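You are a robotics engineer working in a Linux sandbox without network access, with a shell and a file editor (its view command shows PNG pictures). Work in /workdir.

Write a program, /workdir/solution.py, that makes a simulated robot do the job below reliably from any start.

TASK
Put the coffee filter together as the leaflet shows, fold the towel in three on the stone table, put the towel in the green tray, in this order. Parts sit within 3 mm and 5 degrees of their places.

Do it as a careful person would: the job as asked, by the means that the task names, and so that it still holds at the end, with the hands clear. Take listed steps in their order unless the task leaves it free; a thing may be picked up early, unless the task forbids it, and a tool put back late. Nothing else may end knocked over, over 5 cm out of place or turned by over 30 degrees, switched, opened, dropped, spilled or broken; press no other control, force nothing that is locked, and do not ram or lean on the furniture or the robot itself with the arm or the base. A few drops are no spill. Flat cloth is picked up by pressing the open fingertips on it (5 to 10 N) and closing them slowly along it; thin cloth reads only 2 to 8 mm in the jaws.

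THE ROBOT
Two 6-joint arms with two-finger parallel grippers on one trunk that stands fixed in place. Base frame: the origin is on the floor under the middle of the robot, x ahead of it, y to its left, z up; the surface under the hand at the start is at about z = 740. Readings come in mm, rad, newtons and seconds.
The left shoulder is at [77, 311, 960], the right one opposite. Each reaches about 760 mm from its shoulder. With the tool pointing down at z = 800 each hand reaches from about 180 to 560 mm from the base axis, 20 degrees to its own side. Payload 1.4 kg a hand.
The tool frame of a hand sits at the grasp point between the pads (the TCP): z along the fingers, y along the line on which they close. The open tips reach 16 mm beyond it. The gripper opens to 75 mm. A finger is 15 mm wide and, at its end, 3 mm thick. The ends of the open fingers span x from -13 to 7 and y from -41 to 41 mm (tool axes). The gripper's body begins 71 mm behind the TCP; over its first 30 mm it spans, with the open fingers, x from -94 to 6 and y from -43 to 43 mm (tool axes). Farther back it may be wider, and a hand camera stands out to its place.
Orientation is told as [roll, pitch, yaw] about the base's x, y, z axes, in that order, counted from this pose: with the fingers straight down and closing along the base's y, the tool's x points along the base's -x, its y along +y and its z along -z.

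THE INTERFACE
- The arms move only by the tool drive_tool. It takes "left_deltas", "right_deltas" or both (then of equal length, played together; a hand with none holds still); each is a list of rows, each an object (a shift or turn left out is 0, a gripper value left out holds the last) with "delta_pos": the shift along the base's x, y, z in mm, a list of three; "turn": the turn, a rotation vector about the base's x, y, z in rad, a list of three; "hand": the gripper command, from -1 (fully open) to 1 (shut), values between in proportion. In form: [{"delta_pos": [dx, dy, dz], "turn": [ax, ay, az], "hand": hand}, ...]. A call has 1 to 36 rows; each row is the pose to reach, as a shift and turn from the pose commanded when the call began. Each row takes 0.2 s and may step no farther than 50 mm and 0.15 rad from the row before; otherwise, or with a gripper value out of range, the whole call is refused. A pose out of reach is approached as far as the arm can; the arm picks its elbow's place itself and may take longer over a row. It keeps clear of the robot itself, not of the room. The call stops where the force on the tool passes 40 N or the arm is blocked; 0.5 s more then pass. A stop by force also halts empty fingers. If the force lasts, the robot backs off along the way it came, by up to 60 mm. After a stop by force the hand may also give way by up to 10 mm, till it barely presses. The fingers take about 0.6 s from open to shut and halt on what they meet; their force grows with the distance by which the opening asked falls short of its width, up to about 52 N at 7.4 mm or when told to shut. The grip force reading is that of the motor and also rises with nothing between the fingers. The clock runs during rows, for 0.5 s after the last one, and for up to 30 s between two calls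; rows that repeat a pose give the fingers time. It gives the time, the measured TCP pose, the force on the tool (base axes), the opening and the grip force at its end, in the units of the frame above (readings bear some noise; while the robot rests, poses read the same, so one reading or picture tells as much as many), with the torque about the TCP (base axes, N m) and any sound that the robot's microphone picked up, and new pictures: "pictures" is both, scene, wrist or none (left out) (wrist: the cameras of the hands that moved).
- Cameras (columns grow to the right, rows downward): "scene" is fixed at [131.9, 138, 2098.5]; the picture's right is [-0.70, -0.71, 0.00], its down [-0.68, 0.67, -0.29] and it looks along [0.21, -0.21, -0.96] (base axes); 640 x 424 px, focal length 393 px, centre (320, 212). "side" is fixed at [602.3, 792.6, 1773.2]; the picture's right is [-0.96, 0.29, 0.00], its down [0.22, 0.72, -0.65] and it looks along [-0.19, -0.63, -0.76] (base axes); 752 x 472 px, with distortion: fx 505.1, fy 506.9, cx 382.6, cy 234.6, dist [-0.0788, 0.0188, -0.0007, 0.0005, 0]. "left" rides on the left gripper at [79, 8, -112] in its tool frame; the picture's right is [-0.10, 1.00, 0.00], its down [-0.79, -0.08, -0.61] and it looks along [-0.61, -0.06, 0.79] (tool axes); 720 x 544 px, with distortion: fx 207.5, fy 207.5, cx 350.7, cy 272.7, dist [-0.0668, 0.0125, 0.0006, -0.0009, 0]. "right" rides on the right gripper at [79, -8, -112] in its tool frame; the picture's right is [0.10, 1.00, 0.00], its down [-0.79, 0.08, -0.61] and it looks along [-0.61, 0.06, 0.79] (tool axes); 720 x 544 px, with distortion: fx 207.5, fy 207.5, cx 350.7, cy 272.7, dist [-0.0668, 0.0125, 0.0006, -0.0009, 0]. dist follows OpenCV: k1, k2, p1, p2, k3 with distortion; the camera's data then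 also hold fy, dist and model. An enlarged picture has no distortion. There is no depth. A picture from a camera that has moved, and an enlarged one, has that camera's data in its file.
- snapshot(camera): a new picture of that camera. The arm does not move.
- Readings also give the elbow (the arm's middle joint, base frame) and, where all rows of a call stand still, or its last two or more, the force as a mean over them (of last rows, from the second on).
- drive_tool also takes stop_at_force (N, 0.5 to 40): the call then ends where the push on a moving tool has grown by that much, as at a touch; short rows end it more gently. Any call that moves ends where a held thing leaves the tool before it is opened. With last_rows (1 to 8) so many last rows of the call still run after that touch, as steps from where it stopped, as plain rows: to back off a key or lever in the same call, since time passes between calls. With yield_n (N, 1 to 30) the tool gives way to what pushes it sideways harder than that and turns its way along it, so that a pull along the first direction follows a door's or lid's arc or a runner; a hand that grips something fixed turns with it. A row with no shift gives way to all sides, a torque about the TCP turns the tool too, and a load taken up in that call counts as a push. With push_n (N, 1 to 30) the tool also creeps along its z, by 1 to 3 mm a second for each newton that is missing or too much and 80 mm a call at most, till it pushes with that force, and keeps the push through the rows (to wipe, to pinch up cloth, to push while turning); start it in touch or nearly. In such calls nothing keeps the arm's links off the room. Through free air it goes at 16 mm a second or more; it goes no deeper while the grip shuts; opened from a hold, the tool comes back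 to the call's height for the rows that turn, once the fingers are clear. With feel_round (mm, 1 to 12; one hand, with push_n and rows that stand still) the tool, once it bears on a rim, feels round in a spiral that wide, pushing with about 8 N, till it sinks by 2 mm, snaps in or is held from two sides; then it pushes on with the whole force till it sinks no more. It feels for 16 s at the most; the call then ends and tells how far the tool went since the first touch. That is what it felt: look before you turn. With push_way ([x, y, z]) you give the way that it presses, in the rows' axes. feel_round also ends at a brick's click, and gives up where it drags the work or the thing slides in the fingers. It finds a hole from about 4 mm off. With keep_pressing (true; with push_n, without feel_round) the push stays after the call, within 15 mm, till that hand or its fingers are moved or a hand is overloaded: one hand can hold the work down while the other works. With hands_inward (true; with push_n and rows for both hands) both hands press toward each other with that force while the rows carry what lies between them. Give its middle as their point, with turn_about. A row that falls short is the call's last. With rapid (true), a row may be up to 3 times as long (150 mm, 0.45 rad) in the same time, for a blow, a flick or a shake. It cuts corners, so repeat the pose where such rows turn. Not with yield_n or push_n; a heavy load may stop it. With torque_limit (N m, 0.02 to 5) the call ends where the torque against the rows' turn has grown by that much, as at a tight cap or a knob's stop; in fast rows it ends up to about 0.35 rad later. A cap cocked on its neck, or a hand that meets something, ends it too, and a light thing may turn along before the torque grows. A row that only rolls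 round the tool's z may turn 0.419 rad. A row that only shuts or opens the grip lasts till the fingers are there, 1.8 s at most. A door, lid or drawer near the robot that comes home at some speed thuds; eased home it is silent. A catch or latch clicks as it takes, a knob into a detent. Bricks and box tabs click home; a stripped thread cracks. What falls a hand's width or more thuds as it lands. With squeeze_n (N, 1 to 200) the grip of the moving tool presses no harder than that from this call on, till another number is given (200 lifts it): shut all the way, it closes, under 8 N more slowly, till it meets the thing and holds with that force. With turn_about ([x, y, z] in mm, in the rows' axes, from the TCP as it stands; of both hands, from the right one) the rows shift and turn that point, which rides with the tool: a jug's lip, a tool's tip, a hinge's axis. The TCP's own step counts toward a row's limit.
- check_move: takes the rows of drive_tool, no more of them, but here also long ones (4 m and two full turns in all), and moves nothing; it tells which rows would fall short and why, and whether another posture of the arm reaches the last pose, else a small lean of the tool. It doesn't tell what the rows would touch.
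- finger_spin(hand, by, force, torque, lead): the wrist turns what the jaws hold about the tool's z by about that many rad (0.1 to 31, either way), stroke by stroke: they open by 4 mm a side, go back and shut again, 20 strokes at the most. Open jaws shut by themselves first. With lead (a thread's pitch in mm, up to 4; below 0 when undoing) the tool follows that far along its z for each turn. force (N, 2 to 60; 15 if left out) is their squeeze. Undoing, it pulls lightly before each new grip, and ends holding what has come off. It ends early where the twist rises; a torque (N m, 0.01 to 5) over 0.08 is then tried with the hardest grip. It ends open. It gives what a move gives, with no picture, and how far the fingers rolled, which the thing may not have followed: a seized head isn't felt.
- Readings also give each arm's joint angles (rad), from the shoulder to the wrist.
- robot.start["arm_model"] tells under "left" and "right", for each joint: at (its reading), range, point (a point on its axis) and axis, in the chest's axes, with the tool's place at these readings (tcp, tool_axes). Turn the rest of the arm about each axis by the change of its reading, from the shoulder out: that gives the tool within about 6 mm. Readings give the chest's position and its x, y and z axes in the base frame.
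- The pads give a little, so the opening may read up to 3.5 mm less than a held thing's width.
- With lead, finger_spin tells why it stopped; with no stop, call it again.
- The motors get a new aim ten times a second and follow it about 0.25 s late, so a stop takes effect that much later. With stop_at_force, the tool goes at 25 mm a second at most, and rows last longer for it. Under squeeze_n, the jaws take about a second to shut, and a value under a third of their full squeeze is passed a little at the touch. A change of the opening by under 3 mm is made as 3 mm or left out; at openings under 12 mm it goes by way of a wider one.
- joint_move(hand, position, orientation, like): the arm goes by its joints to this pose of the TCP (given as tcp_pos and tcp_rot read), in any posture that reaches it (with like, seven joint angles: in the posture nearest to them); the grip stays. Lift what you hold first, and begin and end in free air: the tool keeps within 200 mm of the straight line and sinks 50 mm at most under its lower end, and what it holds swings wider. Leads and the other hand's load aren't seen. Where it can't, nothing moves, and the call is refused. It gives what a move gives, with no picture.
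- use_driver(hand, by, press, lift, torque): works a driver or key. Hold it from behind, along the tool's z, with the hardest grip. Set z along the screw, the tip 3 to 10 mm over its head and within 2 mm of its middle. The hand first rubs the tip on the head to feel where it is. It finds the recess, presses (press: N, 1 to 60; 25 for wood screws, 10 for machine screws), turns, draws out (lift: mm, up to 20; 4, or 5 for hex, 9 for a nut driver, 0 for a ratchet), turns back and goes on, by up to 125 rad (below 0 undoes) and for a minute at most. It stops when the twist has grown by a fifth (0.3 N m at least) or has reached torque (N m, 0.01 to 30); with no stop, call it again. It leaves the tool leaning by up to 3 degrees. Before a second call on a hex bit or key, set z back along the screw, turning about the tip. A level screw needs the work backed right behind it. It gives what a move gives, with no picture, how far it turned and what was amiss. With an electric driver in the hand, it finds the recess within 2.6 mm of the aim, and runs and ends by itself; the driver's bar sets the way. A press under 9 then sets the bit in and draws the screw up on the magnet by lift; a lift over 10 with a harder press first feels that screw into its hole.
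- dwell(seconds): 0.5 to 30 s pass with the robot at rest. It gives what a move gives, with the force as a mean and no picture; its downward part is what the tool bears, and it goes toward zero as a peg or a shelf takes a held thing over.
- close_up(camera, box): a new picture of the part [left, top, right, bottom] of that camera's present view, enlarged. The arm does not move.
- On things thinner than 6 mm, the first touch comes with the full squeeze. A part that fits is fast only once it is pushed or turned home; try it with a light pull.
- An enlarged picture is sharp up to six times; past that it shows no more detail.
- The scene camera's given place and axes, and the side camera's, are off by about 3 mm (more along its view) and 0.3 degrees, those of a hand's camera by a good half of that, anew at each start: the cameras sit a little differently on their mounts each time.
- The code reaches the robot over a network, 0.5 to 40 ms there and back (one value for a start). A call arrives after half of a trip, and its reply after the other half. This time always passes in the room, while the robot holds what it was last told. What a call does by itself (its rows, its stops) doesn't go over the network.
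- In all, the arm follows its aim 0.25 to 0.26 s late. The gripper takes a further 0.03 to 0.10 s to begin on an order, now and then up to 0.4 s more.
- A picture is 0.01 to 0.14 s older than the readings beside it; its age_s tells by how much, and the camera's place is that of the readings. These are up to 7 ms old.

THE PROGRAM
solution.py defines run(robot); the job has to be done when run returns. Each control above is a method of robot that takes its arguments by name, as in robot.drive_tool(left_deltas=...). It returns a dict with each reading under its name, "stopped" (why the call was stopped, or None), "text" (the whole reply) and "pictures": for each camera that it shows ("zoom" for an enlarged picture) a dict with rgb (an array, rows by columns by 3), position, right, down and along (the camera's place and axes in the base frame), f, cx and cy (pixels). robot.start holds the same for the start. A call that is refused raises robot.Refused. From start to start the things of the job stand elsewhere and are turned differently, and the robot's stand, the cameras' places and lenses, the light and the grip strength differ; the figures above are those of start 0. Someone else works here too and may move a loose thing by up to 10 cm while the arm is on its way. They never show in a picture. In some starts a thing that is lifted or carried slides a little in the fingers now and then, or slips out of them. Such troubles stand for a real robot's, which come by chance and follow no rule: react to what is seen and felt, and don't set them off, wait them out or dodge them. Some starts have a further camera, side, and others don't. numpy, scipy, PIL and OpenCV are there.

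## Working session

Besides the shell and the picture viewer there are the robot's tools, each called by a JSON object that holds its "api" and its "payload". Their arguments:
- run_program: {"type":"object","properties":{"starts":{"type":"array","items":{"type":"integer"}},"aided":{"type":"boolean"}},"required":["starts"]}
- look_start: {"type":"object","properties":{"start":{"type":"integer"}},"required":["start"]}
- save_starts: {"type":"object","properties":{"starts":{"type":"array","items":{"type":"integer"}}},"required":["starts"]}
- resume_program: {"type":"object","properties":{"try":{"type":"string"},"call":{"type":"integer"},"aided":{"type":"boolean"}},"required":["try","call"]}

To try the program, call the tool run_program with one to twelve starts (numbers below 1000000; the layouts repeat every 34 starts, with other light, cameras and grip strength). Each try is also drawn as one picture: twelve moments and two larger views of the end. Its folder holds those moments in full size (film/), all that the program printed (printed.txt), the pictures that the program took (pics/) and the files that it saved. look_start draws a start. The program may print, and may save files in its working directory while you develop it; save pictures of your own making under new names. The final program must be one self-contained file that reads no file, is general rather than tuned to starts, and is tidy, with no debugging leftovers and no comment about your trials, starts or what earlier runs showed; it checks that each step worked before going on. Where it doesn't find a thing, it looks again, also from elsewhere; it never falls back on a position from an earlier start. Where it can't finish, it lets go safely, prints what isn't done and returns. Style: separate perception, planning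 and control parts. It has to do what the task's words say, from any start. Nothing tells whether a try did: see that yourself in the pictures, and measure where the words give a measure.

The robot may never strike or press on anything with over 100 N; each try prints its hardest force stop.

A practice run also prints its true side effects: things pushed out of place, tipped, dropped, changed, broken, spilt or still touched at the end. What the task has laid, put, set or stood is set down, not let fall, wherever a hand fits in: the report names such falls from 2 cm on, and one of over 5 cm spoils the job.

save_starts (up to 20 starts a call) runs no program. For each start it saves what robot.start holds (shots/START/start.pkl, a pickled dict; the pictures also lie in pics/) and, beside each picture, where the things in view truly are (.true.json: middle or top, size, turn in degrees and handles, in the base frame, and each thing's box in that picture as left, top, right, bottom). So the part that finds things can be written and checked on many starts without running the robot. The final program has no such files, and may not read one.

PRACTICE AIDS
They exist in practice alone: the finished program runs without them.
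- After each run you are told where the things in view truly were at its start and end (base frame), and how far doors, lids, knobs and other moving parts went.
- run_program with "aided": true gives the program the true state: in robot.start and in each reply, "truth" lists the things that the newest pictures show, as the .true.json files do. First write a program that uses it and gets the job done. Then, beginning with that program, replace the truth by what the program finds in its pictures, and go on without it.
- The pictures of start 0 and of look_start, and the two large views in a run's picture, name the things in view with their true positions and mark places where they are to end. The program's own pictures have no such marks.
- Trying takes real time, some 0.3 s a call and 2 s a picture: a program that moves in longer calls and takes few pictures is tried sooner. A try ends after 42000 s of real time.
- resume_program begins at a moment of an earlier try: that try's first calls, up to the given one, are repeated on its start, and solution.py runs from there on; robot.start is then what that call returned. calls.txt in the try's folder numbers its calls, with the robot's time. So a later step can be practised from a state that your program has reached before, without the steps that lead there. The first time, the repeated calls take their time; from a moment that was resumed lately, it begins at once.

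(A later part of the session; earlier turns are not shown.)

```bash
cd /workdir; cat src/a_head.py src/b_geometry.py src/d_room.py
```

```text
"""Assemble the coffee filter, fold the towel in three and lay it in the green tray.

Lengths are in mm, angles in rad, and places in the robot's base frame.
"""
import copy
import itertools

import cv2
import numpy as np
from scipy import ndimage
from scipy.spatial.transform import Rotation

TABLE_Z = 740.0
BOARD_SIZE, BOARD_Z = (300.0, 130.0), TABLE_Z + 8
TRAY_SIZE, TRAY_RIM_Z, TRAY_FLOOR_Z = (340.0, 180.0), TABLE_Z + 22, TABLE_Z + 4
TOWEL_LENGTH, TOWEL_WIDTH = 380.0, 280.0
FULL_OPENING, FINGERTIP = 75.0, np.array([-3.0, 0.0, 16.0])
SIDES = ("left", "right")
UP = np.array([0.0, 0.0, 1.0])


class Failure(Exception):
    """A step could not be done."""


# ======================================================================== geometry

def unit(v):
    v = np.asarray(v, float)
    return v / max(np.linalg.norm(v), 1e-12)


def norm(v):
    return float(np.linalg.norm(v))


def by_worth(entry):
    return entry[0]


def rotation(vector):
    return cv2.Rodrigues(np.asarray(vector, float))[0]


def rotvec(matrix):
    return Rotation.from_matrix(matrix).as_rotvec()


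def turn_onto(a, b):
    """The least rotation that takes the direction a to the direction b."""
    return rotation(unit(np.cross(a, b)) * np.arctan2(norm(np.cross(a, b)), a @ b))


def attitude(roll=0.0, pitch=0.0, yaw=0.0):
    """Tool axes (columns) for angles counted from the fingers-down pose."""
    angles = np.stack(np.broadcast_arrays(roll, pitch, yaw), -1).astype(float)
    turns = Rotation.from_euler("xyz", angles.reshape(-1, 3)).as_matrix()
    return turns.reshape(angles.shape[:-1] + (3, 3)) * [-1.0, 1.0, -1.0]


def angles_of(axes):
    """The roll, pitch and yaw of tool axes."""
    return Rotation.from_matrix(axes * [-1.0, 1.0, -1.0]).as_euler("xyz")


def heading(angle):
    return np.stack([np.cos(angle), np.sin(angle)], -1)


def angle_of(v):
    return np.arctan2(np.asarray(v)[..., 1], np.asarray(v)[..., 0])


def wrap(angle, period=2 * np.pi):
    return (angle + period / 2) % period - period / 2


def left_of(v):
    return np.asarray(v)[..., 1::-1] * [-1, 1]


def at(xy, z):
    xy = np.asarray(xy, float)
    return np.stack(np.broadcast_arrays(xy[..., 0], xy[..., 1], z), -1)


def fit(errors, x, mean, spread, scale, rounds=5):
    """Robust least squares: errors far beyond scale count little; x keeps near mean within spread."""
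    x, spread = np.array(x, float), np.asarray(spread, float)
    for _ in range(rounds):
        e = errors(x)
        jacobian = np.array([(errors(x + step) - e) / 1e-4 for step in 1e-4 * np.diag(spread)])
        weighted = jacobian / (scale ** 2 + e * e)
        x -= spread * np.linalg.solve(weighted @ jacobian.T + np.eye(len(x)), weighted @ e + (x - mean) / spread)
    return x


class Rect:
    """A rectangle on the table: middle, direction of the long side, length and width."""

    def __init__(self, middle, angle, length, width):
        self.middle, self.angle = np.array(middle, float), float(angle)
        self.length, self.width = float(length), float(width)
        self.along, self.across = heading(angle), left_of(heading(angle))

    def point(self, along, across):
        return self.middle + np.multiply.outer(along, self.along) + np.multiply.outer(across, self.across)

    def local(self, xy):
        return (np.asarray(xy)[..., :2] - self.middle) @ np.c_[self.along, self.across]

    def distance(self, xy):
        """Signed distance from the outline, negative inside."""
        d = np.abs(self.local(xy)) - [self.length / 2, self.width / 2]
        return np.linalg.norm(np.maximum(d, 0), axis=-1) + np.minimum(d.max(axis=-1), 0)

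    def corners(self):
        return np.array([self.point(a * self.length / 2, b * self.width / 2)
                         for a, b in ((-1, -1), (1, -1), (1, 1), (-1, 1))])


class View:
    """A picture with its camera. Pixel (0, 0) is the middle of the first pixel."""

    def __init__(self, picture):
        self.rgb = np.asarray(picture["rgb"])
        self.position = np.array(picture["position"], float)
        self.axes = Rotation.from_matrix(
            np.array([picture["right"], picture["down"], picture["along"]], float)).as_matrix()
        self.focal = np.array([picture["f"], picture.get("fy", picture["f"])], float)
        self.centre = np.array([picture["cx"], picture["cy"]], float) - 0.5
        self.dist = None if picture.get("dist") is None else np.array(picture["dist"], float)
        self.size = np.array(self.rgb.shape[1::-1])

    def moved(self, turn, shift):
        """The same picture with the camera carried along by x -> turn x + shift."""
        other = copy.copy(self)
        other.position, other.axes = turn @ self.position + shift, self.axes @ turn.T
        return other

    def project(self, points):
        q = (np.asarray(points, float) - self.position) @ self.axes.T
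        xy = q[..., :2] / np.maximum(q[..., 2:], 1e-3)
        if self.dist is not None:
            k1, k2, p1, p2, k3 = self.dist
            x, y = xy[..., 0], xy[..., 1]
            r2 = np.minimum(x * x + y * y, 9.0)
            k = 1 + r2 * (k1 + r2 * (k2 + r2 * k3))
            xy = np.stack([x * k + 2 * p1 * x * y + p2 * (r2 + 2 * x * x),
                           y * k + p1 * (r2 + 2 * y * y) + 2 * p2 * x * y], -1)
        return xy * self.focal + self.centre

    def sees(self, points, margin=0):
        u = self.project(points)
        ahead = (np.asarray(points, float) - self.position) @ self.axes[2] > 1
        return ahead & np.all((u >= margin) & (u <= self.size - 1 - margin), axis=-1)

    def pixels(self, points):
        """Where the points show; outside the picture for those that do not."""
        return np.where(self.sees(points)[..., None], self.project(points), -9)

    def rays(self, pixels):
        xy = (np.asarray(pixels, float) - self.centre) / self.focal
        if self.dist is not None:
            xy = cv2.undistortPointsIter(xy.reshape(-1, 1, 2), np.eye(3), self.dist, None, None,
                                         (cv2.TERM_CRITERIA_COUNT, 20, 0)).reshape(xy.shape)
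        d = np.concatenate([xy, np.ones_like(xy[..., :1])], -1) @ self.axes
        return d / np.linalg.norm(d, axis=-1, keepdims=True)

    def on_level(self, pixels, z):
        d = self.rays(pixels)
        return self.position + d * ((z - self.position[2]) / d[..., 2:])


def sample(image, pixels):
    """Bilinear values of an image at pixel positions given as an array of rows by columns by 2."""
    u = np.asarray(pixels, np.float32)
    return cv2.remap(image, u[..., 0], u[..., 1], cv2.INTER_LINEAR)


class Grid:
    """A map of a level patch of the room: rows run along x, columns along y."""

    def __init__(self, middle, half, step):
        self.step, self.count = step, int(2 * half / step) + 1
        self.origin = np.asarray(middle[:2], float) - half

    def world(self, cells):
        return self.origin + np.asarray(cells, float)[..., ::-1] * self.step

    def cells(self, xy):
        return ((np.asarray(xy, float)[..., :2] - self.origin) / self.step)[..., ::-1]

    def points(self):
        return self.world(np.stack(np.meshgrid(*[np.arange(self.count)] * 2), -1))

    def pixels(self, view, z):
        return view.pixels(at(self.points(), z))


class Kinematics:
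    """One arm's six working joints (swing, three hinges, wrist yaw, roll), from the robot's model."""

    JOINTS = [0, 1, 3, 4, 5, 6]

    def __init__(self, model, chest_position, chest_axes):
        origin, axes = np.array(chest_position, float), np.array(chest_axes, float)
        self.zero = np.array(model["at"], float)[self.JOINTS]
        self.limits = np.array(model["range"], float)[self.JOINTS]
        self.points = np.array(model["point"], float)[self.JOINTS] @ axes + origin
        self.axes = np.array([unit(a) for a in np.array(model["axis"], float)[self.JOINTS] @ axes])
        self.tcp = np.array(model["tcp"], float) @ axes + origin
        self.tool = Rotation.from_matrix((np.array(model["tool_axes"], float) @ axes).T).as_matrix()
        self.base = self.points[0, :2]
        wrist = self.points[5] + self.axes[5] * ((self.points[4] - self.points[5]) @ self.axes[5])
        self.wrist = (wrist - self.tcp) @ self.tool
        self.shoulder = np.array([norm(self.points[1, :2] - self.base), self.points[1, 2]])
        self.links = np.linalg.norm(np.diff(np.r_[self.points[1:4], [wrist]], axis=0), axis=1)
        self.shape_zero = self.shape(self.tcp, self.tool)
        self.straight_elbow = self.zero[2] - self.shape_zero[2]
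        self.signs = np.sign([wrap(self.shape(*self.forward(self.zero + step)) - self.shape_zero)[i]
                              for i, step in enumerate(0.05 * np.eye(6))])

    def chain(self, q):
        """Tool position and axes, and a point on and the direction of each joint's axis."""
        turn, shift, points, axes = np.eye(3), np.zeros(3), [], []
        for point, axis, angle in zip(self.points, self.axes, q - self.zero):
            points.append(turn @ point + shift)
            axes.append(turn @ axis)
            step = rotation(axis * angle)
            shift, turn = turn @ (point - step @ point) + shift, turn @ step
        return turn @ self.tcp + shift, turn @ self.tool, np.array(points), np.array(axes)

    def forward(self, q):
        return self.chain(q)[:2]

    def bearing(self, xy):
        return angle_of(np.asarray(xy)[..., :2] - self.base)

    def shape(self, position, axes):
        """The angles from link to link for tool poses, elbow up; not a number out of reach."""
        wrist = position + axes @ self.wrist
        swing = self.bearing(wrist)
        outward, fingers = at(heading(swing), 0), axes[..., 2]
        sideways = np.cross(UP, outward)
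        hand = np.arctan2(np.sum(fingers * outward, -1), fingers[..., 2])
        upper, fore, last = self.links
        out = np.linalg.norm(wrist[..., :2] - self.base, axis=-1) - last * np.sin(hand) - self.shoulder[0]
        up = wrist[..., 2] - last * np.cos(hand) - self.shoulder[1]
        cosine = (out ** 2 + up ** 2 - upper ** 2 - fore ** 2) / (2 * upper * fore)
        elbow = np.arccos(np.where(abs(cosine) < 1, cosine, np.nan))
        shoulder = np.arctan2(out, up) - np.arctan2(fore * np.sin(elbow), upper + fore * np.cos(elbow))
        pivot = np.cross(sideways, fingers)
        return np.stack([swing, shoulder, elbow, hand - shoulder - elbow,
                         np.arcsin(np.clip(np.sum(fingers * sideways, -1), -1, 1)),
                         np.arctan2(np.sum(axes[..., 1] * pivot, -1), np.sum(axes[..., 0] * pivot, -1))], -1)

    def forearm(self, position, axes):
        """For tool poses, points along the forearm and in the motor that stands out from the wrist."""
        swing, shoulder, elbow = np.moveaxis(self.shape(position, axes)[..., :3, None], -2, 0)
        along = self.links[1] * np.array([0.0, 0.25, 0.5, 0.75])
        out = self.shoulder[0] + self.links[0] * np.sin(shoulder) + along * np.sin(shoulder + elbow)
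        up = self.shoulder[1] + self.links[0] * np.cos(shoulder) + along * np.cos(shoulder + elbow)
        pivot = np.cross(axes[..., 2], at(left_of(heading(swing[..., 0])), 0))
        motor = position + axes @ self.wrist + 65 * pivot / np.linalg.norm(pivot, axis=-1, keepdims=True)
        return np.concatenate([at(self.base + out[..., None] * heading(swing), up), motor[..., None, :]], axis=-2)

    def inverse(self, position, axes):
        """Joint angles for tool poses, within the joints' ranges or not."""
        middle = self.limits.mean(axis=1)
        return middle + wrap(self.zero + self.signs * (self.shape(position, axes) - self.shape_zero) - middle)


class ArmErrors:
    """How an arm's true joint angles differ from those read: offsets, play and sag."""

    PLAY = np.radians([0.1, 0.1, 0.05, 0.12, 0.22, 0.2])
    COMPLIANCE = np.radians([0.0, 0.1, 0.05, 0.6, 0.6, 0.0]) / 100
    MEAN = np.r_[np.zeros(6), 1.0, 1.0]
    SPREAD = np.r_[np.radians([1.2, 1.2, 1.2, 3.5, 2.5, 4.0]), 0.7, 1.0]

    def __init__(self, kinematics, values=MEAN):
        self.kinematics, self.values = kinematics, np.array(values)

    def shift(self, q, lean):
        """True minus read angles; lean is the way (-1 to 1) that each motor last pulled."""
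        position, axes, points, joint_axes = self.kinematics.chain(q)
        arms = position + axes @ [-35, 0, -95] - points
        moment = arms[:, 0] * joint_axes[:, 1] - arms[:, 1] * joint_axes[:, 0] - [0, 350, 220, 0, 0, 0]
        return self.values[:6] - self.values[6] * self.PLAY * lean + self.values[7] * self.COMPLIANCE * moment

    def correct(self, view, q, lean):
        """A hand camera's view, moved from where it was read to where it truly is."""
        p0, r0 = self.kinematics.forward(q)
        p1, r1 = self.kinematics.forward(q + self.shift(q, lean))
        return view.moved(r1 @ r0.T, p1 - r1 @ r0.T @ p0)


def correct_scene(view, error):
    """The scene camera's view, shifted by error[:3] and turned by error[3:]."""
    turn = rotation(error[3:])
    return view.moved(turn, view.position + error[:3] - turn @ view.position)


# ======================================================================== perception: the room

def soft(x):
    """0 below -0.5, 1 above 0.5 and a ramp between."""
    return np.clip(x + 0.5, 0, 1)


def disc(radius):
    return cv2.getStructuringElement(cv2.MORPH_ELLIPSE, (2 * int(radius) + 1,) * 2)


def blobs(mask):
    """The connected parts of a mask, the largest first."""
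    count, labels, stats, _ = cv2.connectedComponentsWithStats(mask.astype(np.uint8))
    return [labels == i for i in sorted(range(1, count), key=lambda i: -stats[i, cv2.CC_STAT_AREA])[:12]]


def table_colour(view):
    """The colour of the bare table in a picture: that of the brighter half of the work area."""
    grid = Grid((430, -100), 260, 12)
    pixels = grid.pixels(view, TABLE_Z)
    colours = sample(cv2.GaussianBlur(view.rgb, (0, 0), 1.5), pixels)[pixels[..., 0] >= 0].astype(float) + 1
    if len(colours) < 20:
        colours = view.rgb[::8, ::8].reshape(-1, 3).astype(float) + 1
    return np.median(colours[colours[:, 1] >= np.median(colours[:, 1])], axis=0)


class Colours:
    """What each pixel looks like, judged against the table's colour."""

    def __init__(self, view, table=None, blur=0.8):
        table = table_colour(view) if table is None else table
        self.relative = cv2.GaussianBlur(view.rgb.astype(np.float32), (0, 0), blur) / table.astype(np.float32)
        log = np.log(self.relative + 0.03)
        self.red, self.blue, self.light = log[..., 0] - log[..., 1], log[..., 2] - log[..., 1], log[..., 1]
        self.table = (soft((0.10 - abs(self.red)) / 0.08) * soft((0.13 - abs(self.blue)) / 0.08)
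                      * soft((self.light + 0.8) / 0.3))
        self.tray = soft((-self.red - 0.25) / 0.4)
        self.board = soft((self.red - 0.12) / 0.16) * soft((-self.light - 0.15) / 0.3)


SLABS = {"tray": (TRAY_SIZE, TRAY_RIM_Z, 25.0), "board": (BOARD_SIZE, BOARD_Z, 8.0)}


def slab_outline(name, place, eye):
    """Points on the straight edges that bound the tray or the board as seen from eye.

    Gives them in the slab's own frame, with the edges' outward normals.
    """
    (length, width), top, corner = SLABS[name]
    eye = Rect(place[:2], place[2], length, width).local(eye)
    points, normals = [], []
    for normal, reach, span in (((1, 0), length, width), ((-1, 0), length, width),
                                ((0, 1), width, length), ((0, -1), width, length)):
        normal = np.array(normal, float)
        z = TABLE_Z + 0.5 if eye @ normal > reach / 2 else top - 0.5
        for s in np.arange(corner - span / 2, span / 2 - corner, 8.0):
            points.append(at(normal * reach / 2 + left_of(normal) * s, z))
            normals.append(at(normal, 0))
    return np.array(points), np.array(normals)


def placed(points, place):
    return points @ rotation([0, 0, place[2]]).T + at(place, 0)


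def match_outline(view, colours, name, place, search):
    """Where a slab's edges show near their expected places: own points, pixels, pixel normals."""
    own, normals = slab_outline(name, place, view.position)
    points = placed(own, place)
    seen = view.sees(points, 6) & (abs(np.linalg.norm(view.project(points) - view.centre, axis=1))
                                   < 1.7 * view.focal[0])
    own, normals, points = own[seen], normals[seen], points[seen]
    if not len(own):
        return own, np.zeros((0, 2)), np.zeros((0, 2))
    pixels = view.project(points)
    along = view.project(placed(own + np.cross(UP, normals), place)) - pixels
    across = np.c_[-along[:, 1], along[:, 0]] / np.linalg.norm(along, axis=1, keepdims=True)
    across *= np.sign(np.sum((view.project(placed(own + normals, place)) - pixels) * across, 1))[:, None]
    span, offsets = 10, np.arange(-search - 5, search + 5.1, 0.5)
    lines = pixels[:, None] + across[:, None] * offsets[None, :, None]
    slab = np.cumsum(sample(getattr(colours, name), lines), 1) / span
    table = np.cumsum(sample(colours.table, lines), 1) / span
    score = ((2 * slab[:, span:-span] - slab[:, :-2 * span] - slab[:, 2 * span:])
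             * (table[:, 2 * span:] - table[:, span:-span] > 0.25))
    good, best = score.max(1) > 0.4, score.argmax(1) + span
    tint = sample(colours.relative[..., 0] - colours.relative[..., 1], lines) * (1 if name == "board" else -1)
    near = best[:, None] + np.arange(-5, 6)
    drop = np.maximum(-np.take_along_axis(np.diff(tint, axis=1), near, 1), 0) ** 2 + 1e-9
    shift = np.sum(drop * (offsets[near] + 0.25), 1) / drop.sum(1)
    return own[good], (pixels + across * shift[:, None])[good], across[good]


def outline_error(view, place, match):
    own, pixels, across = match
    return np.sum((view.project(placed(own, place)) - pixels) * across, 1)


def find_slab(view, name):
    """The place (x, y, direction) of the tray or the board in a picture from above, or None."""
    (length, width), top, _ = SLABS[name]
    colours, grid = Colours(view), Grid((430, -100), 560, 5)
    pixels = grid.pixels(view, top)
    slab, table = sample(getattr(colours, name), pixels), sample(colours.table, pixels)
    reach = int(length / 2 + 50) // grid.step
    local = np.stack(np.meshgrid(*[np.arange(-reach, reach + 1)] * 2), -1)[..., ::-1] * grid.step
    best, place = 0.0, None
    for angle in np.radians(np.arange(-90, 90, 4)):
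        distance = Rect((0, 0), angle, length, width).distance(local)
        inside, around = (distance < 0).astype(np.float32), ((distance > 4) & (distance < 30)).astype(np.float32)
        score = (cv2.filter2D(slab - 0.5 * table, -1, inside / inside.sum(), borderType=cv2.BORDER_CONSTANT)
                 + cv2.filter2D(0.5 * table - slab, -1, around / around.sum(), borderType=cv2.BORDER_CONSTANT))
        _, value, _, cell = cv2.minMaxLoc(score)
        if value > best:
            best, place = value, np.r_[grid.world(cell), angle]
    if best < 0.45:
        return None
    for search in (8, 4, 3):
        match = match_outline(view, colours, name, place, search)
        if len(match[0]) < 20:
            return None
        place = fit(lambda x: outline_error(view, x, match), place, place, [10, 10, 0.1], 1.0)
    return place


def calibrate(kinematics, scene_views, hand_shots, places):
    """Both arms' errors and the scene camera's error, from views of the tray and the board.

    hand_shots are (view, side, joint readings, lean); places are the slabs' rough places.
    Also gives the slabs' places and the misfit of each camera's edge points.
    """
    names = list(places)
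    cameras = ["scene"] * len(scene_views) + [side for _, side, _, _ in hand_shots]
    colours = [Colours(view) for view in scene_views + [shot[0] for shot in hand_shots]]
    mean = np.r_[ArmErrors.MEAN, ArmErrors.MEAN, np.zeros(9), np.concatenate([places[name] for name in names])]
    spread = np.r_[ArmErrors.SPREAD, ArmErrors.SPREAD, 3, 3, 5, [0.005] * 3, [0.5] * 3, [30, 30, 0.1] * len(names)]

    def unpack(x):
        arms = {side: ArmErrors(kinematics[side], x[8 * i:8 * i + 8]) for i, side in enumerate(SIDES)}
        views = ([correct_scene(view, x[16:22]) for view in scene_views]
                 + [arms[side].correct(view, q, lean) for view, side, q, lean in hand_shots])
        return arms, views, dict(zip(names, x[25:].reshape(-1, 3)))

    def errors(x):
        _, views, slabs = unpack(x)
        edge_bias = dict(zip(SIDES + ("scene",), x[22:25]))
        return [np.concatenate([outline_error(view, slabs[name], match[name]) for name in names]) - edge_bias[camera]
                for view, match, camera in zip(views, matches, cameras)]

    x = mean
    for search, scale in ((40, 16.0), (25, 8.0), (12, 4.0), (6, 2.5), (4, 2.0)):
        _, views, slabs = unpack(x)
        matches = [{name: match_outline(view, tint, name, slabs[name], 5 if camera == "scene" else search)
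                    for name in names} for view, tint, camera in zip(views, colours, cameras)]
        weights = [3.0 if camera == "scene" else 1.0 for camera in cameras]
        x = fit(lambda x: np.concatenate([w * e for w, e in zip(weights, errors(x))]), x, mean, spread / 2, scale, 3)
    misfit = {camera: np.abs(np.concatenate([e for e, c in zip(errors(x), cameras) if c == camera]))
              for camera in set(cameras)}
    arms, _, slabs = unpack(x)
    return arms, x[16:22], slabs, misfit
```

```bash
cd /workdir; cat src/dd_parts.py src/e_towel.py
```

```text
# ======================================================================== perception: the filter's parts

class Kind:
    """A part's measures, from its foot: its round top face, its grip and its seat above the cup's foot."""

    def __init__(self, name, radius, level, height, grip_width, grip_level, seat):
        self.name, self.radius, self.level, self.height = name, radius, level, height
        self.grip_width, self.grip_level, self.seat = grip_width, grip_level, seat


CUP = Kind("cup", 27.25, 58.0, 58.0, 56.0, 38.0, 0.0)
CHAMBER = Kind("chamber", 27.25, 68.0, 68.0, 56.0, 48.0, 51.0)
PLUNGER = Kind("plunger", 22.35, 3.0, 50.0, 13.0, 46.0, 58.0)
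LID = Kind("lid", 27.25, 8.0, 26.0, 16.0, 21.0, 112.0)
TUBES, BORE = (CUP, CHAMBER), 25.7


class Part:
    """A part in its place: the middle of its round top face, and its axis."""

    def __init__(self, kind, centre, axis=UP, seen=0.0):
        self.kind, self.centre, self.axis, self.seen = kind, np.array(centre, float), unit(axis), seen

    @property
    def tilt(self):
        return float(np.arccos(np.clip(self.axis[2], -1, 1)))

    @property
    def lowest(self):
        return self.point(0)[2] - 24 * np.sin(self.tilt)

    def point(self, level):
        return self.centre + (level - self.kind.level) * self.axis

    def moved(self, turn, shift):
        return Part(self.kind, turn @ self.centre + shift, turn @ self.axis, self.seen)

    def post(self):
        """An upright cylinder round the part: x, y, radius and top."""
        slant = np.sin(self.tilt)
        return (*self.point(self.kind.height / 2)[:2], self.kind.radius + slant * self.kind.height / 2,
                self.point(self.kind.height)[2] + slant * self.kind.radius)


class Sight:
    """A picture of steel parts. Their tops mirror the bluish ceiling, and the tubes are dark inside."""

    def __init__(self, view, table):
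        colours = Colours(view, table, 1.0)
        self.view = view
        self.shine = np.clip((colours.blue - colours.red) / 0.15, -0.3, 1.5) * (1 - colours.tray)
        self.dark = -np.log(colours.relative.mean(axis=-1) + 0.03) / 2

    def discs(self, middle):
        """The rays from the camera to the round steel faces near a place, the clearest first."""
        grid = Grid(middle, 280, 2.0)
        shine = np.clip(1.5 * sample(self.shine, grid.pixels(self.view, BOARD_Z + 35)), 0, 1)
        radii = np.hypot(*np.mgrid[-19:20, -19:20]) * grid.step
        inside, ring = (cv2.filter2D(shine, -1, (mask / mask.sum()).astype(np.float32))
                        for mask in (radii < 23, (radii > 31) & (radii < 38)))
        score, rays = cv2.GaussianBlur(inside - 1.2 * ring, (0, 0), 2), []
        while score.max() > 0.2 and len(rays) < 7:
            cell = cv2.minMaxLoc(score)[3]
            rays.append(unit(at(grid.world(cell), BOARD_Z + 35) - self.view.position))
            cv2.circle(score, cell, 19, 0, -1)
        return rays

    def shows_knob(self, plunger):
        """Whether the round edge of the plunger's knob shows against the smooth inside of the chamber."""
        spokes = at(heading(np.arange(24) * np.pi / 12), 0)[:, None] * np.arange(4.0, 7.6, 0.5)[:, None]
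        rings = (plunger.point(PLUNGER.height) + at(shift, 0) + spokes
                 for shift in itertools.product(range(-5, 6), repeat=2))
        return any(np.percentile(np.ptp(sample(self.dark, self.view.project(ring)), axis=1), 15) > 0.1 for ring in rings)

    def track(self, guess, reach, depth, slant, arc=np.pi, bore=False):
        """A part fitted to the edge of its top face, or of its bore, on the arc that faces the camera.

        The guess may be off by reach sideways, depth along its axis and slant in tilt.
        """
        view, cue, radius = (self.view, self.dark, BORE) if bore else (self.view, self.shine, guess.kind.radius)
        x = first = np.r_[guess.centre, guess.axis[:2] / guess.axis[2]]
        angles = np.linspace(-arc, arc, 90, endpoint=False)[:, None]

        def misfit(x):
            axis = unit([x[3], x[4], 1])
            hits = view.position + rays * ((x[:3] - view.position) @ axis / (rays @ axis))[:, None]
            return np.linalg.norm(hits - x[:3], axis=1) - radius

        for search in np.geomspace(reach, 1.2, 4):
            axis = unit([x[3], x[4], 1])
            aside = unit(np.cross(axis, view.position - x[:3]))
            spokes = np.cos(angles) * np.cross(aside, axis) + np.sin(angles) * aside
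            radii = radius + np.arange(-search - 1, search + 1, 0.1)
            pixels = view.project(x[:3] + spokes[:, None] * radii[:, None])
            sums = np.cumsum(sample(cue, pixels), axis=1) / 10
            inner, outer = sums[:, 10:-10] - sums[:, :-20], sums[:, 20:] - sums[:, 10:-10]
            drop = (inner - outer) * soft((inner - 0.25) / 0.3)
            good = (drop.max(axis=1) > 0.22) & view.sees(x[:3] + radius * spokes, 8)
            if good.sum() < 12:
                return Part(guess.kind, guess.centre, guess.axis)
            rays = view.rays(pixels[good, drop.argmax(axis=1)[good] + 10])
            x = fit(misfit, x, first, [reach, reach, depth, slant, slant], search / 5, 4)
        return Part(guess.kind, x[:3], [x[3], x[4], 1], float(np.sum(abs(misfit(x)) < 0.35)) / len(angles))


# ======================================================================== perception: the towel

STRIPE_INSET, FIRST_LINES = 21.5, (52.0, 57.5)


def towel_pattern(a, b, first):
    """The towel's redness a mm in from a long edge and b mm in from a short one, given the first cross line."""
    lines = np.maximum(soft((4 - abs(wrap(a - 20, 40))) / 4), soft((4 - abs(wrap(b - first, 40))) / 4) * (b > 30))
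    stripe = soft((7.5 - abs(b - STRIPE_INSET)) / 4)
    return np.maximum(0.52 * lines, stripe) * soft(a / 4) * soft(b / 4)


def redness(view, points, table=None):
    """How red the picture is at a map of points 1.5 mm apart, with broad red faces such as wood left out."""
    colours = Colours(view, table, 1.0)
    red = sample((colours.red + 0.4 * colours.blue) * soft((colours.relative[..., 0] - 0.25) / 0.15),
                 view.pixels(points))
    wood = cv2.dilate(cv2.morphologyEx((red > 0.14).astype(np.uint8), cv2.MORPH_OPEN, disc(15)), disc(4))
    return np.where(wood, 0, red).astype(np.float32)


def towel_mask(red, hidden=False):
    """The patch of a redness map that the towel's lines cover; hidden parts may join its pieces."""
    lines = cv2.morphologyEx((red > 0.3).astype(np.uint8), cv2.MORPH_OPEN, np.ones((2, 2), np.uint8))
    closed = cv2.morphologyEx(np.pad(lines, 25), cv2.MORPH_CLOSE, disc(19))[25:-25, 25:-25] > 0
    pieces = [blob & closed for blob in blobs(closed | hidden)] + [closed & False]
    return ndimage.binary_fill_holes(max(pieces, key=lambda piece: red[piece].sum()))


def find_towel(view, middle, table, ignore):
    """The middle and the radius of the towel in a picture that may blur its lines, or None."""
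    points = Grid(middle, 520, 1.5).points()
    points = points[towel_mask(1.8 * redness(view, at(points, TABLE_Z + 2), table) * ~ignore(points))]
    if len(points) < 1500:
        return None
    middle, radius = cv2.minEnclosingCircle(points.astype(np.float32))
    return np.array(middle), radius


def hang_length(view, tip, table):
    """How far the towel hangs below the fingertips, in a picture from the side."""
    aside, drop = np.meshgrid(np.arange(-120, 121, 1.5), np.arange(0, 500, 1.5))
    points = at(tip[:2] + aside[..., None] * left_of(unit((tip - view.position)[:2])), tip[2] - drop)
    return float(drop[towel_mask(redness(view, points, table))].max(initial=0))


def steps_from(mask, cell):
    """For each cell of a mask, the length in cells of the way to it from one of them."""
    steps, reached = np.zeros(mask.shape), np.zeros(mask.shape, np.uint8)
    reached[cell] = 1
    kernels = [cv2.getStructuringElement(shape, (3, 3)) for shape in (cv2.MORPH_CROSS, cv2.MORPH_RECT)]
    for count in itertools.count(1):
        grown = cv2.dilate(reached, kernels[count % 2]) & mask
        if np.array_equal(grown, reached):
            return steps
        steps[grown > reached], reached = count, grown


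class Edge:
    """A place on the towel's outline, with the way out of the cloth there.

    breadth tells how blunt the outline is. At the end of a stripe, corner tells how well the pattern fits
    that of a flat corner, and body is the way from the short edge into the cloth.
    """

    def __init__(self, point, outward, breadth=55.0, corner=None, body=None, layers=1):
        self.point, self.outward, self.breadth, self.layers = np.array(point, float), unit(outward), breadth, layers
        self.striped, self.corner, self.body = corner is not None, corner or 0.0, body

    @property
    def flat(self):
        return self.corner > 0.66


class Stripe:
    """A visible piece of a dark stripe: its middle line, its ends on the outline, and how many ends are hidden."""

    def __init__(self, line, ends, hidden):
        self.ends, self.hidden, self.middle = ends, hidden, line.mean(axis=0)
        self.direction = np.linalg.svd(line - self.middle, full_matrices=False)[2][0]
        self.span = np.sort((line - self.middle) @ self.direction)[[0, -1]]
        self.length = float(np.ptp(self.span))
        self.bend = float(np.percentile(abs((line - self.middle) @ left_of(self.direction)), 90))


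class Hem:
    """A short edge that lies straight: a frame in its middle that points out of the cloth, and its visible corners.

    flaw is how much of its length is missing, as where a corner is turned over.
    """

    def __init__(self, stripe, cloth):
        outward = left_of(stripe.direction) * np.sign(left_of(stripe.direction) @ (stripe.middle - cloth.middle))
        frame = Rect(stripe.middle + STRIPE_INSET * outward, angle_of(outward), 0, 0)
        along, across = frame.local(cloth.points).T
        self.overhang, self.corners, sides, self.flaw = float(along.max()), {}, [], 0.0
        for end in stripe.ends:
            sign = np.sign(end.outward @ frame.across)
            sides.append(sign * np.max(sign * across[abs(along + 72) < 30], initial=0))
            self.flaw += max(sign * (sides[-1] - frame.local(end.point)[1]) - 4, 0) + 10 * (not end.flat)
            self.corners[SIDES[int(sign < 0)]] = Edge(end.point, sign * frame.across, 55.0, end.corner, -outward)
        if len(sides) == 1:
            sides.append(sides[0] - np.sign(sides[0]) * TOWEL_WIDTH)
        self.flaw += max(TOWEL_WIDTH - 12 - np.ptp(sides), 0)
        self.frame = Rect(frame.point(0, np.mean(sides)), frame.angle, 0, np.ptp(sides))


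class Cloth:
    """The towel as a picture shows it, mapped onto the table.

    ignore and hidden tell for points on the table where the towel cannot lie, and where it cannot be seen.
    """

    def __init__(self, view, middle, half, table, ignore, hidden):
        self.grid = Grid(middle, half, 1.5)
        points = self.grid.points()
        self.red = redness(view, at(points, TABLE_Z + 2), table) * ~ignore(points)
        self.hidden = hidden(points) | ~view.sees(at(points, TABLE_Z), 3)
        self.mask = towel_mask(self.red, self.hidden)
        self.points, self.area = points[self.mask], self.mask.sum() * self.grid.step ** 2
        self.stripes, self.corners, self.tips, self.hems = [], [], [], []
        if self.area > 3000:
            self.middle = self.points.mean(axis=0)
            self.stripes = [self.stripe_along(line) for line in self.dark_lines()]
            self.corners = [end for stripe in self.stripes for end in stripe.ends if end.flat or end.breadth < 60]
            self.hems = [Hem(stripe, self) for stripe in self.stripes if stripe.ends and stripe.bend < 16
                         and len(stripe.ends) + stripe.hidden == 2 and stripe.length > 215 - 75 * stripe.hidden]
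            self.tips = self.outline_tips()

    def is_whole(self):
        """Whether all of the outline is in view."""
        unseen = np.pad(self.hidden[1:-1, 1:-1], 1, constant_values=True)
        return not (cv2.dilate(self.mask.astype(np.uint8), disc(6)) & unseen).any()

    def fold_flaw(self):
        """By how many mm the outline and the upper stripe miss those of the towel folded in three."""
        if not self.stripes:
            return np.inf
        box, stripe = self.box(), max(self.stripes, key=lambda stripe: stripe.length)
        ends = abs(box.local(stripe.middle + np.outer(stripe.span, stripe.direction)))
        return max(abs(box.length - TOWEL_WIDTH) - 6, abs(box.width - THIRD) - 2, box.width - self.area / box.length - 10,
                   np.linalg.norm(ends - [box.length / 2 - 6, box.width / 2 - STRIPE_INSET], axis=1).max() - 6)

    def box(self):
        """The smallest rectangle round the towel."""
        middle, size, angle = cv2.minAreaRect(self.points.astype(np.float32))
        return Rect(middle, np.radians(angle) + np.pi / 2 * (size[1] > size[0]), max(size), min(size))

    def values(self, image, xy):
        xy = np.asarray(xy, float)
        return sample(image.astype(np.float32), self.grid.cells(xy.reshape(-1, xy.shape[-2], 2))).reshape(xy.shape[:-1])

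    def dark_lines(self):
        """The middle line of each visible piece of the dark stripes."""
        dark = cv2.morphologyEx((self.mask & (self.red > 0.76)).astype(np.uint8), cv2.MORPH_OPEN, disc(1))
        for piece in blobs(dark):
            window = ndimage.find_objects(piece.astype(int))[0]
            mask, xy = piece[window].astype(np.uint8), self.grid.points()[window]
            if mask.sum() * self.grid.step ** 2 < 220:
                break
            steps = steps_from(mask, tuple(np.argwhere(mask)[0]))
            steps = steps_from(mask, np.unravel_index(steps.argmax(), steps.shape)) // 4
            line = np.array([xy[(steps == k) & (mask > 0)].mean(axis=0) for k in range(int(steps.max()) + 1)])
            if len(line) >= 6:
                yield line[2:-2]
            else:
                middle = xy[mask > 0].mean(axis=0)
                yield middle + np.outer([-1, 1], np.linalg.svd(xy[mask > 0] - middle, full_matrices=False)[2][0])

    def stripe_along(self, line):
        points, ends, hidden = [line], [], 0
        for path in (line, line[::-1]):
            outward = unit(path[0] - path[min(8, len(path) - 1)])
            ray = path[0] + np.outer(np.arange(120), outward)
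            dark, rim = np.argmax(self.values(self.red, ray) < 0.55), np.argmin(self.values(self.mask, ray) > 0.5)
            points.append(ray[[dark]])
            if rim - dark < (75 if len(line) > 25 else 25):
                end = self.corner_at(ray[dark if rim - dark < 8 else rim - 2], outward)
                if self.values(self.hidden, ray[:rim + 15]).any() and end.corner < 0.8:
                    hidden += 1
                else:
                    ends.append(end)
        return Stripe(np.concatenate(points), ends, hidden)

    def near(self, point):
        """The cloth round a point, and how broad it is there."""
        points = self.points[np.linalg.norm(self.points - point, axis=1) < 45]
        return points, len(points) * self.grid.step ** 2 / 45

    def pattern_fit(self, point, outward, size):
        """How well a square of this size fits a corner's pattern, with the stripe ending at the point.

        Also gives the side of the stripe on which the cloth then lies.
        """
        a, b = (v.ravel() for v in np.meshgrid(np.arange(3.0, size, 2.5), np.r_[3:11:2.5, 33:size:2.5]))
        patterns = np.array([unit(red - red.mean()) for red in (towel_pattern(a, b, first) for first in FIRST_LINES)])
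        poses = list(itertools.product((1, -1), np.arange(-0.2, 0.21, 3.5 / size), (-4, -2, 0, 2, 4), (-2, 0, 2)))
        hand, turn, inward, aside = np.array(poses, float).T[..., None]
        out = heading(angle_of(outward) + turn)
        xy = point - out * (a + inward)[..., None] + left_of(out) * (hand * (b - STRIPE_INSET + aside))[..., None]
        red = np.minimum(self.values(self.red, xy), 0.6)
        red -= red.mean(axis=1, keepdims=True)
        scores = (red @ patterns.T).max(axis=1) / (np.linalg.norm(red, axis=1) + 0.2)
        return float(scores.max()), left_of(outward) * hand[scores.argmax(), 0]

    def corner_at(self, point, outward):
        return Edge(point, outward, max(self.near(point)[1], 40), *self.pattern_fit(point, outward, 68))

    def uncovered(self, corner):
        """How far the pattern runs on from a corner unbroken by another layer, from 0 to 1."""
        return self.pattern_fit(corner.point, corner.outward, 130)[0]

    def corner_near(self, point):
        """The corner that was seen at this point before, or None."""
        corners = [end for stripe in self.stripes for end in stripe.ends
                   if norm(end.point - point) < (70 if end in self.corners else 35)]
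        return max(corners, key=lambda edge: edge.corner - norm(edge.point - point) / 200, default=None)

    def tip(self, direction):
        """The place that stands out farthest this way: a flat corner if one lies there."""
        point = self.points[np.argmax(self.points @ direction)]
        corners = [edge for edge in self.corners if edge.flat and norm(edge.point - point) < 42]
        if corners:
            return max(corners, key=lambda edge: edge.corner)
        points, breadth = self.near(point)
        return Edge(point, point - points.mean(axis=0), breadth)

    def outline_tips(self):
        """The places that stand out farthest, all round, as far as they are in plain view."""
        tips = []
        for tip in map(self.tip, heading(np.arange(16) * np.pi / 8)):
            in_view = tip.flat or not self.values(self.hidden, tip.point + 15 * heading(np.arange(8) * np.pi / 4)).any()
            if in_view and all(norm(tip.point - other.point) > 35 for other in tips):
                tips.append(tip)
        return tips
```

```bash
cd /workdir; cat src/f_plan.py src/fa_plan_filter.py
```

```text
# ======================================================================== planning: ways for the hands

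CAMERA = np.array([79.0, 0.0, -112.0])
HAND_BALLS = np.array([(-3, 0, 5), (-25, 0, -30), (-42, 0, -114), CAMERA, (-44, 0, -150), (-44, 0, -200),
                       (-44, 0, -240)], float)
BALL_RADII = np.array([30, 35, 65, 28, 42, 45, 45, 40, 40, 40, 40, 42], float)
TRAVEL_Z = 935.0


def arm_balls(arm, position, axes):
    """The middles of the balls that cover the hand, its camera and the forearm."""
    hand = position[..., None, :] + np.swapaxes(axes @ HAND_BALLS.T, -1, -2)
    return np.concatenate([hand, arm.kinematics.forearm(position, axes)], axis=-2)


def arm_gap(arms, poses):
    """The least gap between the arms in these poses; an arm without poses stays where it is."""
    left, right = (arm_balls(arms[side], *poses.get(side, arms[side].aim)) for side in SIDES)
    gaps = np.linalg.norm(left[..., None, :] - right[..., None, :, :], axis=-1) - BALL_RADII - BALL_RADII[:, None]
    return np.nanmin(gaps)


def behind_arms(arms, eye, xy):
    """Which points on the table the arms hide from an eye."""
    rays = at(xy, TABLE_Z) - eye
    rays /= np.linalg.norm(rays, axis=-1, keepdims=True)
    hidden = np.zeros(rays.shape[:-1], bool)
    for arm in arms:
        upper_arm = np.linspace(*arm.kinematics.chain(arm.angles)[2][1:3], 5)
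        for ball, radius in zip(np.r_[arm_balls(arm, *arm.pose), upper_arm] - eye, np.r_[BALL_RADII, 45, 45, 45, 55, 62]):
            hidden |= rays @ ball > np.sqrt(ball @ ball - radius ** 2)
    return hidden


def outside(*excesses):
    """The distance from a box, given by how far a point lies beyond each of its faces."""
    excess = np.array(np.broadcast_arrays(*excesses))
    return np.linalg.norm(np.maximum(excess, 0), axis=0) + np.minimum(excess.max(axis=0), 0)


def table_frame(tray, board):
    """The part of the table that may be used. The tray and the board stand side by side along its front edge."""
    frame = Rect((tray.middle + board.middle) / 2, angle_of(board.middle - tray.middle) - np.pi / 2, 0, 0)
    return Rect(frame.point(65, 0), frame.angle, 500, norm(board.middle - tray.middle) + 500)


class Room:
    """The space on and over the table. Posts are what stands up from it: x, y, radius and top."""

    def __init__(self, table, tray, board, posts):
        self.table, self.tray, self.board, self.posts = table, tray, board, list(posts)

    def floor_space(self, xy):
        """How far points on the table are from its bounds and from all that stands on it."""
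        return np.min([-self.table.distance(xy), self.tray.distance(xy), self.board.distance(xy),
                       self.post_space(xy)], axis=0)

    def finger_space(self, xy):
        """The same for a fingertip, which may also go into the tray but keeps wider of its rim."""
        return np.min([-self.table.distance(xy), abs(self.tray.distance(xy) + 2) - 12, self.board.distance(xy),
                       self.post_space(xy)], axis=0)

    def post_space(self, xy):
        return np.min([np.linalg.norm(xy[..., :2] - post[:2], axis=-1) - post[2] for post in self.posts], axis=0)

    def ball_space(self, arm, balls):
        """The least gap between an arm's balls and the table, leaflet, walls, own stand and posts."""
        x, y, z = np.moveaxis(balls, -1, 0)
        along, across = np.moveaxis(self.table.local(balls), -1, 0)
        gaps = [z - TABLE_Z + 1000 * (np.arange(len(BALL_RADII)) < 2), 470 - along, outside(265 - along, z - 1020),
                across + self.table.width / 2 + 15, outside(x - 150, abs(y) - 420, z - 850)]
        for px, py, radius, top in self.posts + [(*arm.kinematics.base, 62.0, 1000.0)]:
            gaps.append(outside(np.hypot(x - px, y - py) - radius, z - top))
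        return np.min(np.min(gaps, axis=0) - BALL_RADII, axis=-1)


def stance(xy, z, yaw, roll=0.0):
    """Where the fingertips are, and how the hand is turned and rolled; its tilt is left to the planner."""
    return np.array([xy[0], xy[1], z, yaw, roll], float)


def at_height(place, z):
    """A stance over or under another."""
    return np.r_[place[:2], z, place[3:]]


class Route:
    """Tool poses that take the fingertips of one or both hands, in step, through their stances.

    lack is the most by which a pose falls short of room or reach. With an endless step only the
    stances themselves are judged.
    """

    TILTS = np.arange(-0.5, 1.31, 0.05)
    MARGIN = 14.0

    def __init__(self, room, arms, ways, step=45.0, best_tilt=0.1):
        self.room, self.arms, self.best_tilt = room, arms, best_tilt
        rows, first_tilts = {}, {}
        for side in ways:
            position, axes = arms[side].aim
            roll, pitch, yaw = angles_of(axes)
            rows[side], first_tilts[side] = [np.r_[position + axes @ FINGERTIP, yaw, roll]], -pitch
        for goals, size in zip(zip(*ways.values()), np.broadcast_to(step, len(next(iter(ways.values()))))):
            moves = [goal - rows[side][-1] for side, goal in zip(ways, goals)]
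            count = int(np.ceil(max(max(norm(move[:3]) / size, 375 * norm(move[3:]) / size, 0.5) for move in moves)))
            for side, move in zip(ways, moves):
                rows[side] += [rows[side][-1] + move * (i + 1) / count for i in range(count)]
        self.poses, self.tilts, self.lack = {}, {}, 0.0
        for side in ways:
            self.choose_tilts(side, np.array(rows[side][1:]), first_tilts[side], 1000 / np.max(step))
        self.arm_gap = arm_gap(arms, self.poses)
        self.lack = max(self.lack, min(self.MARGIN + 3, arm_gap(arms, {}) - 3) - self.arm_gap)

    def choose_tilts(self, side, stances, first, stiffness):
        """The smoothest outward tilts near the best one with which the arm reaches the stances and keeps clear."""
        arm = self.arms[side]
        axes = attitude(stances[:, 4:], -self.TILTS, stances[:, 3:4])
        positions = stances[:, None, :3] - axes @ FINGERTIP
        lack = np.nan_to_num(np.maximum(self.MARGIN - self.room.ball_space(arm, arm_balls(arm, positions, axes)), 0))
        lack += 3.0 * ~arm.reaches(positions, axes) + 100.0 * ~arm.reaches(positions, axes, 0.0)
        change = stiffness * (self.TILTS[:, None] - self.TILTS) ** 2
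        total, links = stiffness * (self.TILTS - first) ** 2, []
        for cost in 10 * lack + abs(self.TILTS - self.best_tilt):
            links.append(np.argmin(total + change, axis=1))
            total = np.min(total + change, axis=1) + cost
        chosen = [int(total.argmin())]
        for link in links[:0:-1]:
            chosen.insert(0, link[chosen[0]])
        index = np.arange(len(stances)), np.array(chosen)
        self.poses[side], self.tilts[side] = (positions[index], axes[index]), self.TILTS[chosen]
        self.lack = max(self.lack, float(lack[index].max()))

    def paths(self, openings=None):
        return {side: [(p, r, openings and openings[side]) for p, r in zip(*poses)]
                for side, poses in self.poses.items()}


# ======================================================================== planning: the filter

PAD = np.array([-2.0, 0.0, 9.0])
CLEARANCE = 35.0
PLATFORM_X, PLATFORM_Z = 175.0, 858.0


def jaw_width(kind):
    return min(kind.grip_width + 22, FULL_OPENING)


def slips(held):
    """Where a part, given in the tool's frame, may be after it has slid or swung between the pads."""
    for slide, swing in itertools.product((0, 7, 14, 21), (0, -0.25, 0.25, -0.5, 0.5)):
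        turn = rotation([0, swing, 0])
        yield held.moved(turn, PAD - turn @ (PAD + slide * held.axis))


def is_firm(held):
    """Whether a part, given in the tool's frame, still lies deep enough between the pads."""
    return (PAD - held.point(held.kind.grip_level)) @ held.axis < 9


def post_gap(points, posts):
    """The distance of points from the posts and from the robot's platform."""
    x, y, z = np.moveaxis(points, -1, 0)
    gaps = [outside(np.hypot(x - px, y - py) - radius, z - top) for px, py, radius, top in posts]
    return np.min(gaps + [outside(x - PLATFORM_X, z - PLATFORM_Z)], axis=0)


def hand_gap(position, axes, opening, posts):
    """The least gap round a hand with its jaws at this opening."""
    half = opening / 2
    balls = np.array([(-3, half + 1, 9, 8), (-5, half + 2, -10, 11), (-10, half + 2, -38, 17), (-22, half + 2, -22, 12),
                      (-45, half + 2, -48, 16), (-20, 25, -88, 24), (-72, 25, -88, 24), (-42, 0, -125, 62),
                      (*CAMERA, 28)])
    balls = np.r_[balls, balls * [1, -1, 1, 1]]
    middles = position[..., None, :] + np.swapaxes(axes @ balls[:, :3].T, -1, -2)
    return np.min(post_gap(middles, posts) - balls[:, 3], axis=-1)


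def in_sight(position, axes, point, posts):
    """Whether the camera of a hand in this pose has a free view of a point."""
    eye = position + axes @ CAMERA
    ray = point + (eye - point)[..., None, :] * np.linspace(0.1, 0.9, 17)[:, None]
    return post_gap(ray, [post for post in posts if norm(point[:2] - post[:2]) > 20]).min(axis=-1) > 3


class FilterPlanner:
    """Chooses the cup's site, and how the hand is turned to take and to set each part."""

    TILTS = np.arange(-0.6, 1.11, 0.1)[:, None]
    TURNS = np.linspace(-1.8, 1.8, 19)

    def __init__(self, room, arms):
        self.room, self.arms, self.board = room, arms, room.board
        self.arm = min(arms.values(), key=lambda arm: norm(arm.kinematics.base - room.board.middle))

    def holds(self, part, others, lift):
        """Hand attitudes on a part, by tilt and turn, and the worth of each from its seat up to lift."""
        yaws = self.arm.kinematics.bearing(part.centre) + self.TURNS
        axes = turn_onto(UP, part.axis) @ attitude(0.0, -self.TILTS, yaws)
        worth, posts = [], [other.post() for other in others]
        for level in (0.0, lift):
            position = part.point(part.kind.grip_level + level) - axes @ PAD
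            space = np.nan_to_num(self.room.ball_space(self.arm, arm_balls(self.arm, position, axes)))
            room = np.minimum(hand_gap(position, axes, jaw_width(part.kind), posts), space - 3)
            worth.append(np.where(self.arm.reaches(position, axes) & (room > 0), np.minimum(room, 12), -np.inf))
        return axes, (np.min(worth, axis=0) + 6 * in_sight(position, axes, part.centre, posts)
                      - 20 * abs(self.TILTS - 0.3) - 2 * abs(self.TURNS))

    def grasps(self, part, goal, others):
        """Pairs of attitudes in which the hand takes a part and sets it in its goal, the best first."""
        under = [other for other in others if norm((other.centre - goal.centre)[:2]) < 20]
        entry = max([other.point(other.kind.height)[2] - goal.point(0)[2] for other in under] + [0.0])
        take, take_worth = self.holds(part, others, CLEARANCE)
        give, give_worth = self.holds(goal, [other for other in others if other not in under], entry + CLEARANCE)
        worth = take_worth + give_worth.max(axis=1, keepdims=True)
        if under:
            worth[(self.TILTS[:, 0] < 0.15) | (self.TILTS[:, 0] > (0.75 if part.kind is CHAMBER else 0.55))] = -np.inf
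        order = zip(*np.unravel_index(np.argsort(-worth, axis=None), worth.shape))
        return [(take[i, j], give[i, give_worth[i].argmax()]) for i, j in order if np.isfinite(worth[i, j])]

    def standing(self, kind, xy):
        return Part(kind, at(xy, (BOARD_Z if self.board.distance(xy) < 0 else TABLE_Z) + kind.level))

    def likeness(self, part, foot):
        """How well a fit shows, and how well its height suits a part with its foot so high over the ground."""
        ground = part.point(0) - foot * UP
        on_board = (part.tilt < 0.07 or foot) and self.board.distance(ground) < 3
        error = part.lowest - foot - (BOARD_Z if on_board else TABLE_Z)
        return part.seen - (error / 12) ** 2 - (part.tilt > 0.5)

    def stands_firm(self, cup):
        """Whether the cup stands level and clear of the board's edge, even if it is nudged outward."""
        outward = heading(self.arm.kinematics.bearing(cup.centre))
        edges = self.board.distance(cup.point(0)[:2] + np.outer([0, 10], outward))
        return cup.tilt < 0.06 and (edges.max() < -14 or edges.min() > 30)

    def can_build(self, cup, others):
        """Whether the hand can set the other parts on the cup where it stands."""
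        tilts = abs(self.TILTS[:, 0] - 0.35) < 0.2
        return self.stands_firm(cup) and all(
            np.isfinite(self.holds(seated(kind, cup), others, CLEARANCE + 25)[1][tilts]).any() for kind in (CHAMBER, LID))

    def drawback(self, cup):
        """How far a site is from the arm's steadiest reach, and how much it is in the towel's way."""
        xy = cup.point(0)[:2]
        lane_side = np.sign(self.board.local(self.room.tray.middle)[1])
        return max(abs(norm(xy - self.arm.kinematics.base) - 360) - 50, 0) + max(lane_side * self.board.local(xy)[1], 0)

    def spots(self, part, others):
        """A part as it would stand on the free spots of the board, the nearest or, for the cup, the best first."""
        spots = [self.standing(part.kind, xy) for xy in self.board.point(*np.mgrid[-125:126:8, -40:41:8].reshape(2, -1))
                 if all(norm(xy - other.post()[:2]) > other.post()[2] + part.kind.radius + 15 for other in others)]
        return sorted(spots, key=lambda spot: norm((spot.point(0) - part.point(0))[:2])
                      + (8 * self.drawback(spot) - 2 * min(-self.board.distance(spot.centre), 35) if part.kind is CUP else 0))

    def look_routes(self, point, z, others):
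        """Routes to poses from which the hand's camera looks down on a point at a slant, from several sides."""
        bearing, posts = self.arm.kinematics.bearing(point), [other.post() for other in others]
        for turn in (0, 0.8, -0.8, 1.5, -1.5):
            for back in (10, 60, -30, 110):
                way = [stance(point[:2] - back * heading(bearing + turn), z, bearing + turn)]
                route = Route(self.room, self.arms, {self.arm.side: way}, 45.0, 0.25)
                if route.lack <= 0 and in_sight(*(poses[-1] for poses in route.poses[self.arm.side]), point, posts):
                    yield route
                    break


def seated(kind, cup):
    """A part of this kind in its place on the cup."""
    return Part(kind, cup.point(kind.seat + kind.level), cup.axis)
```

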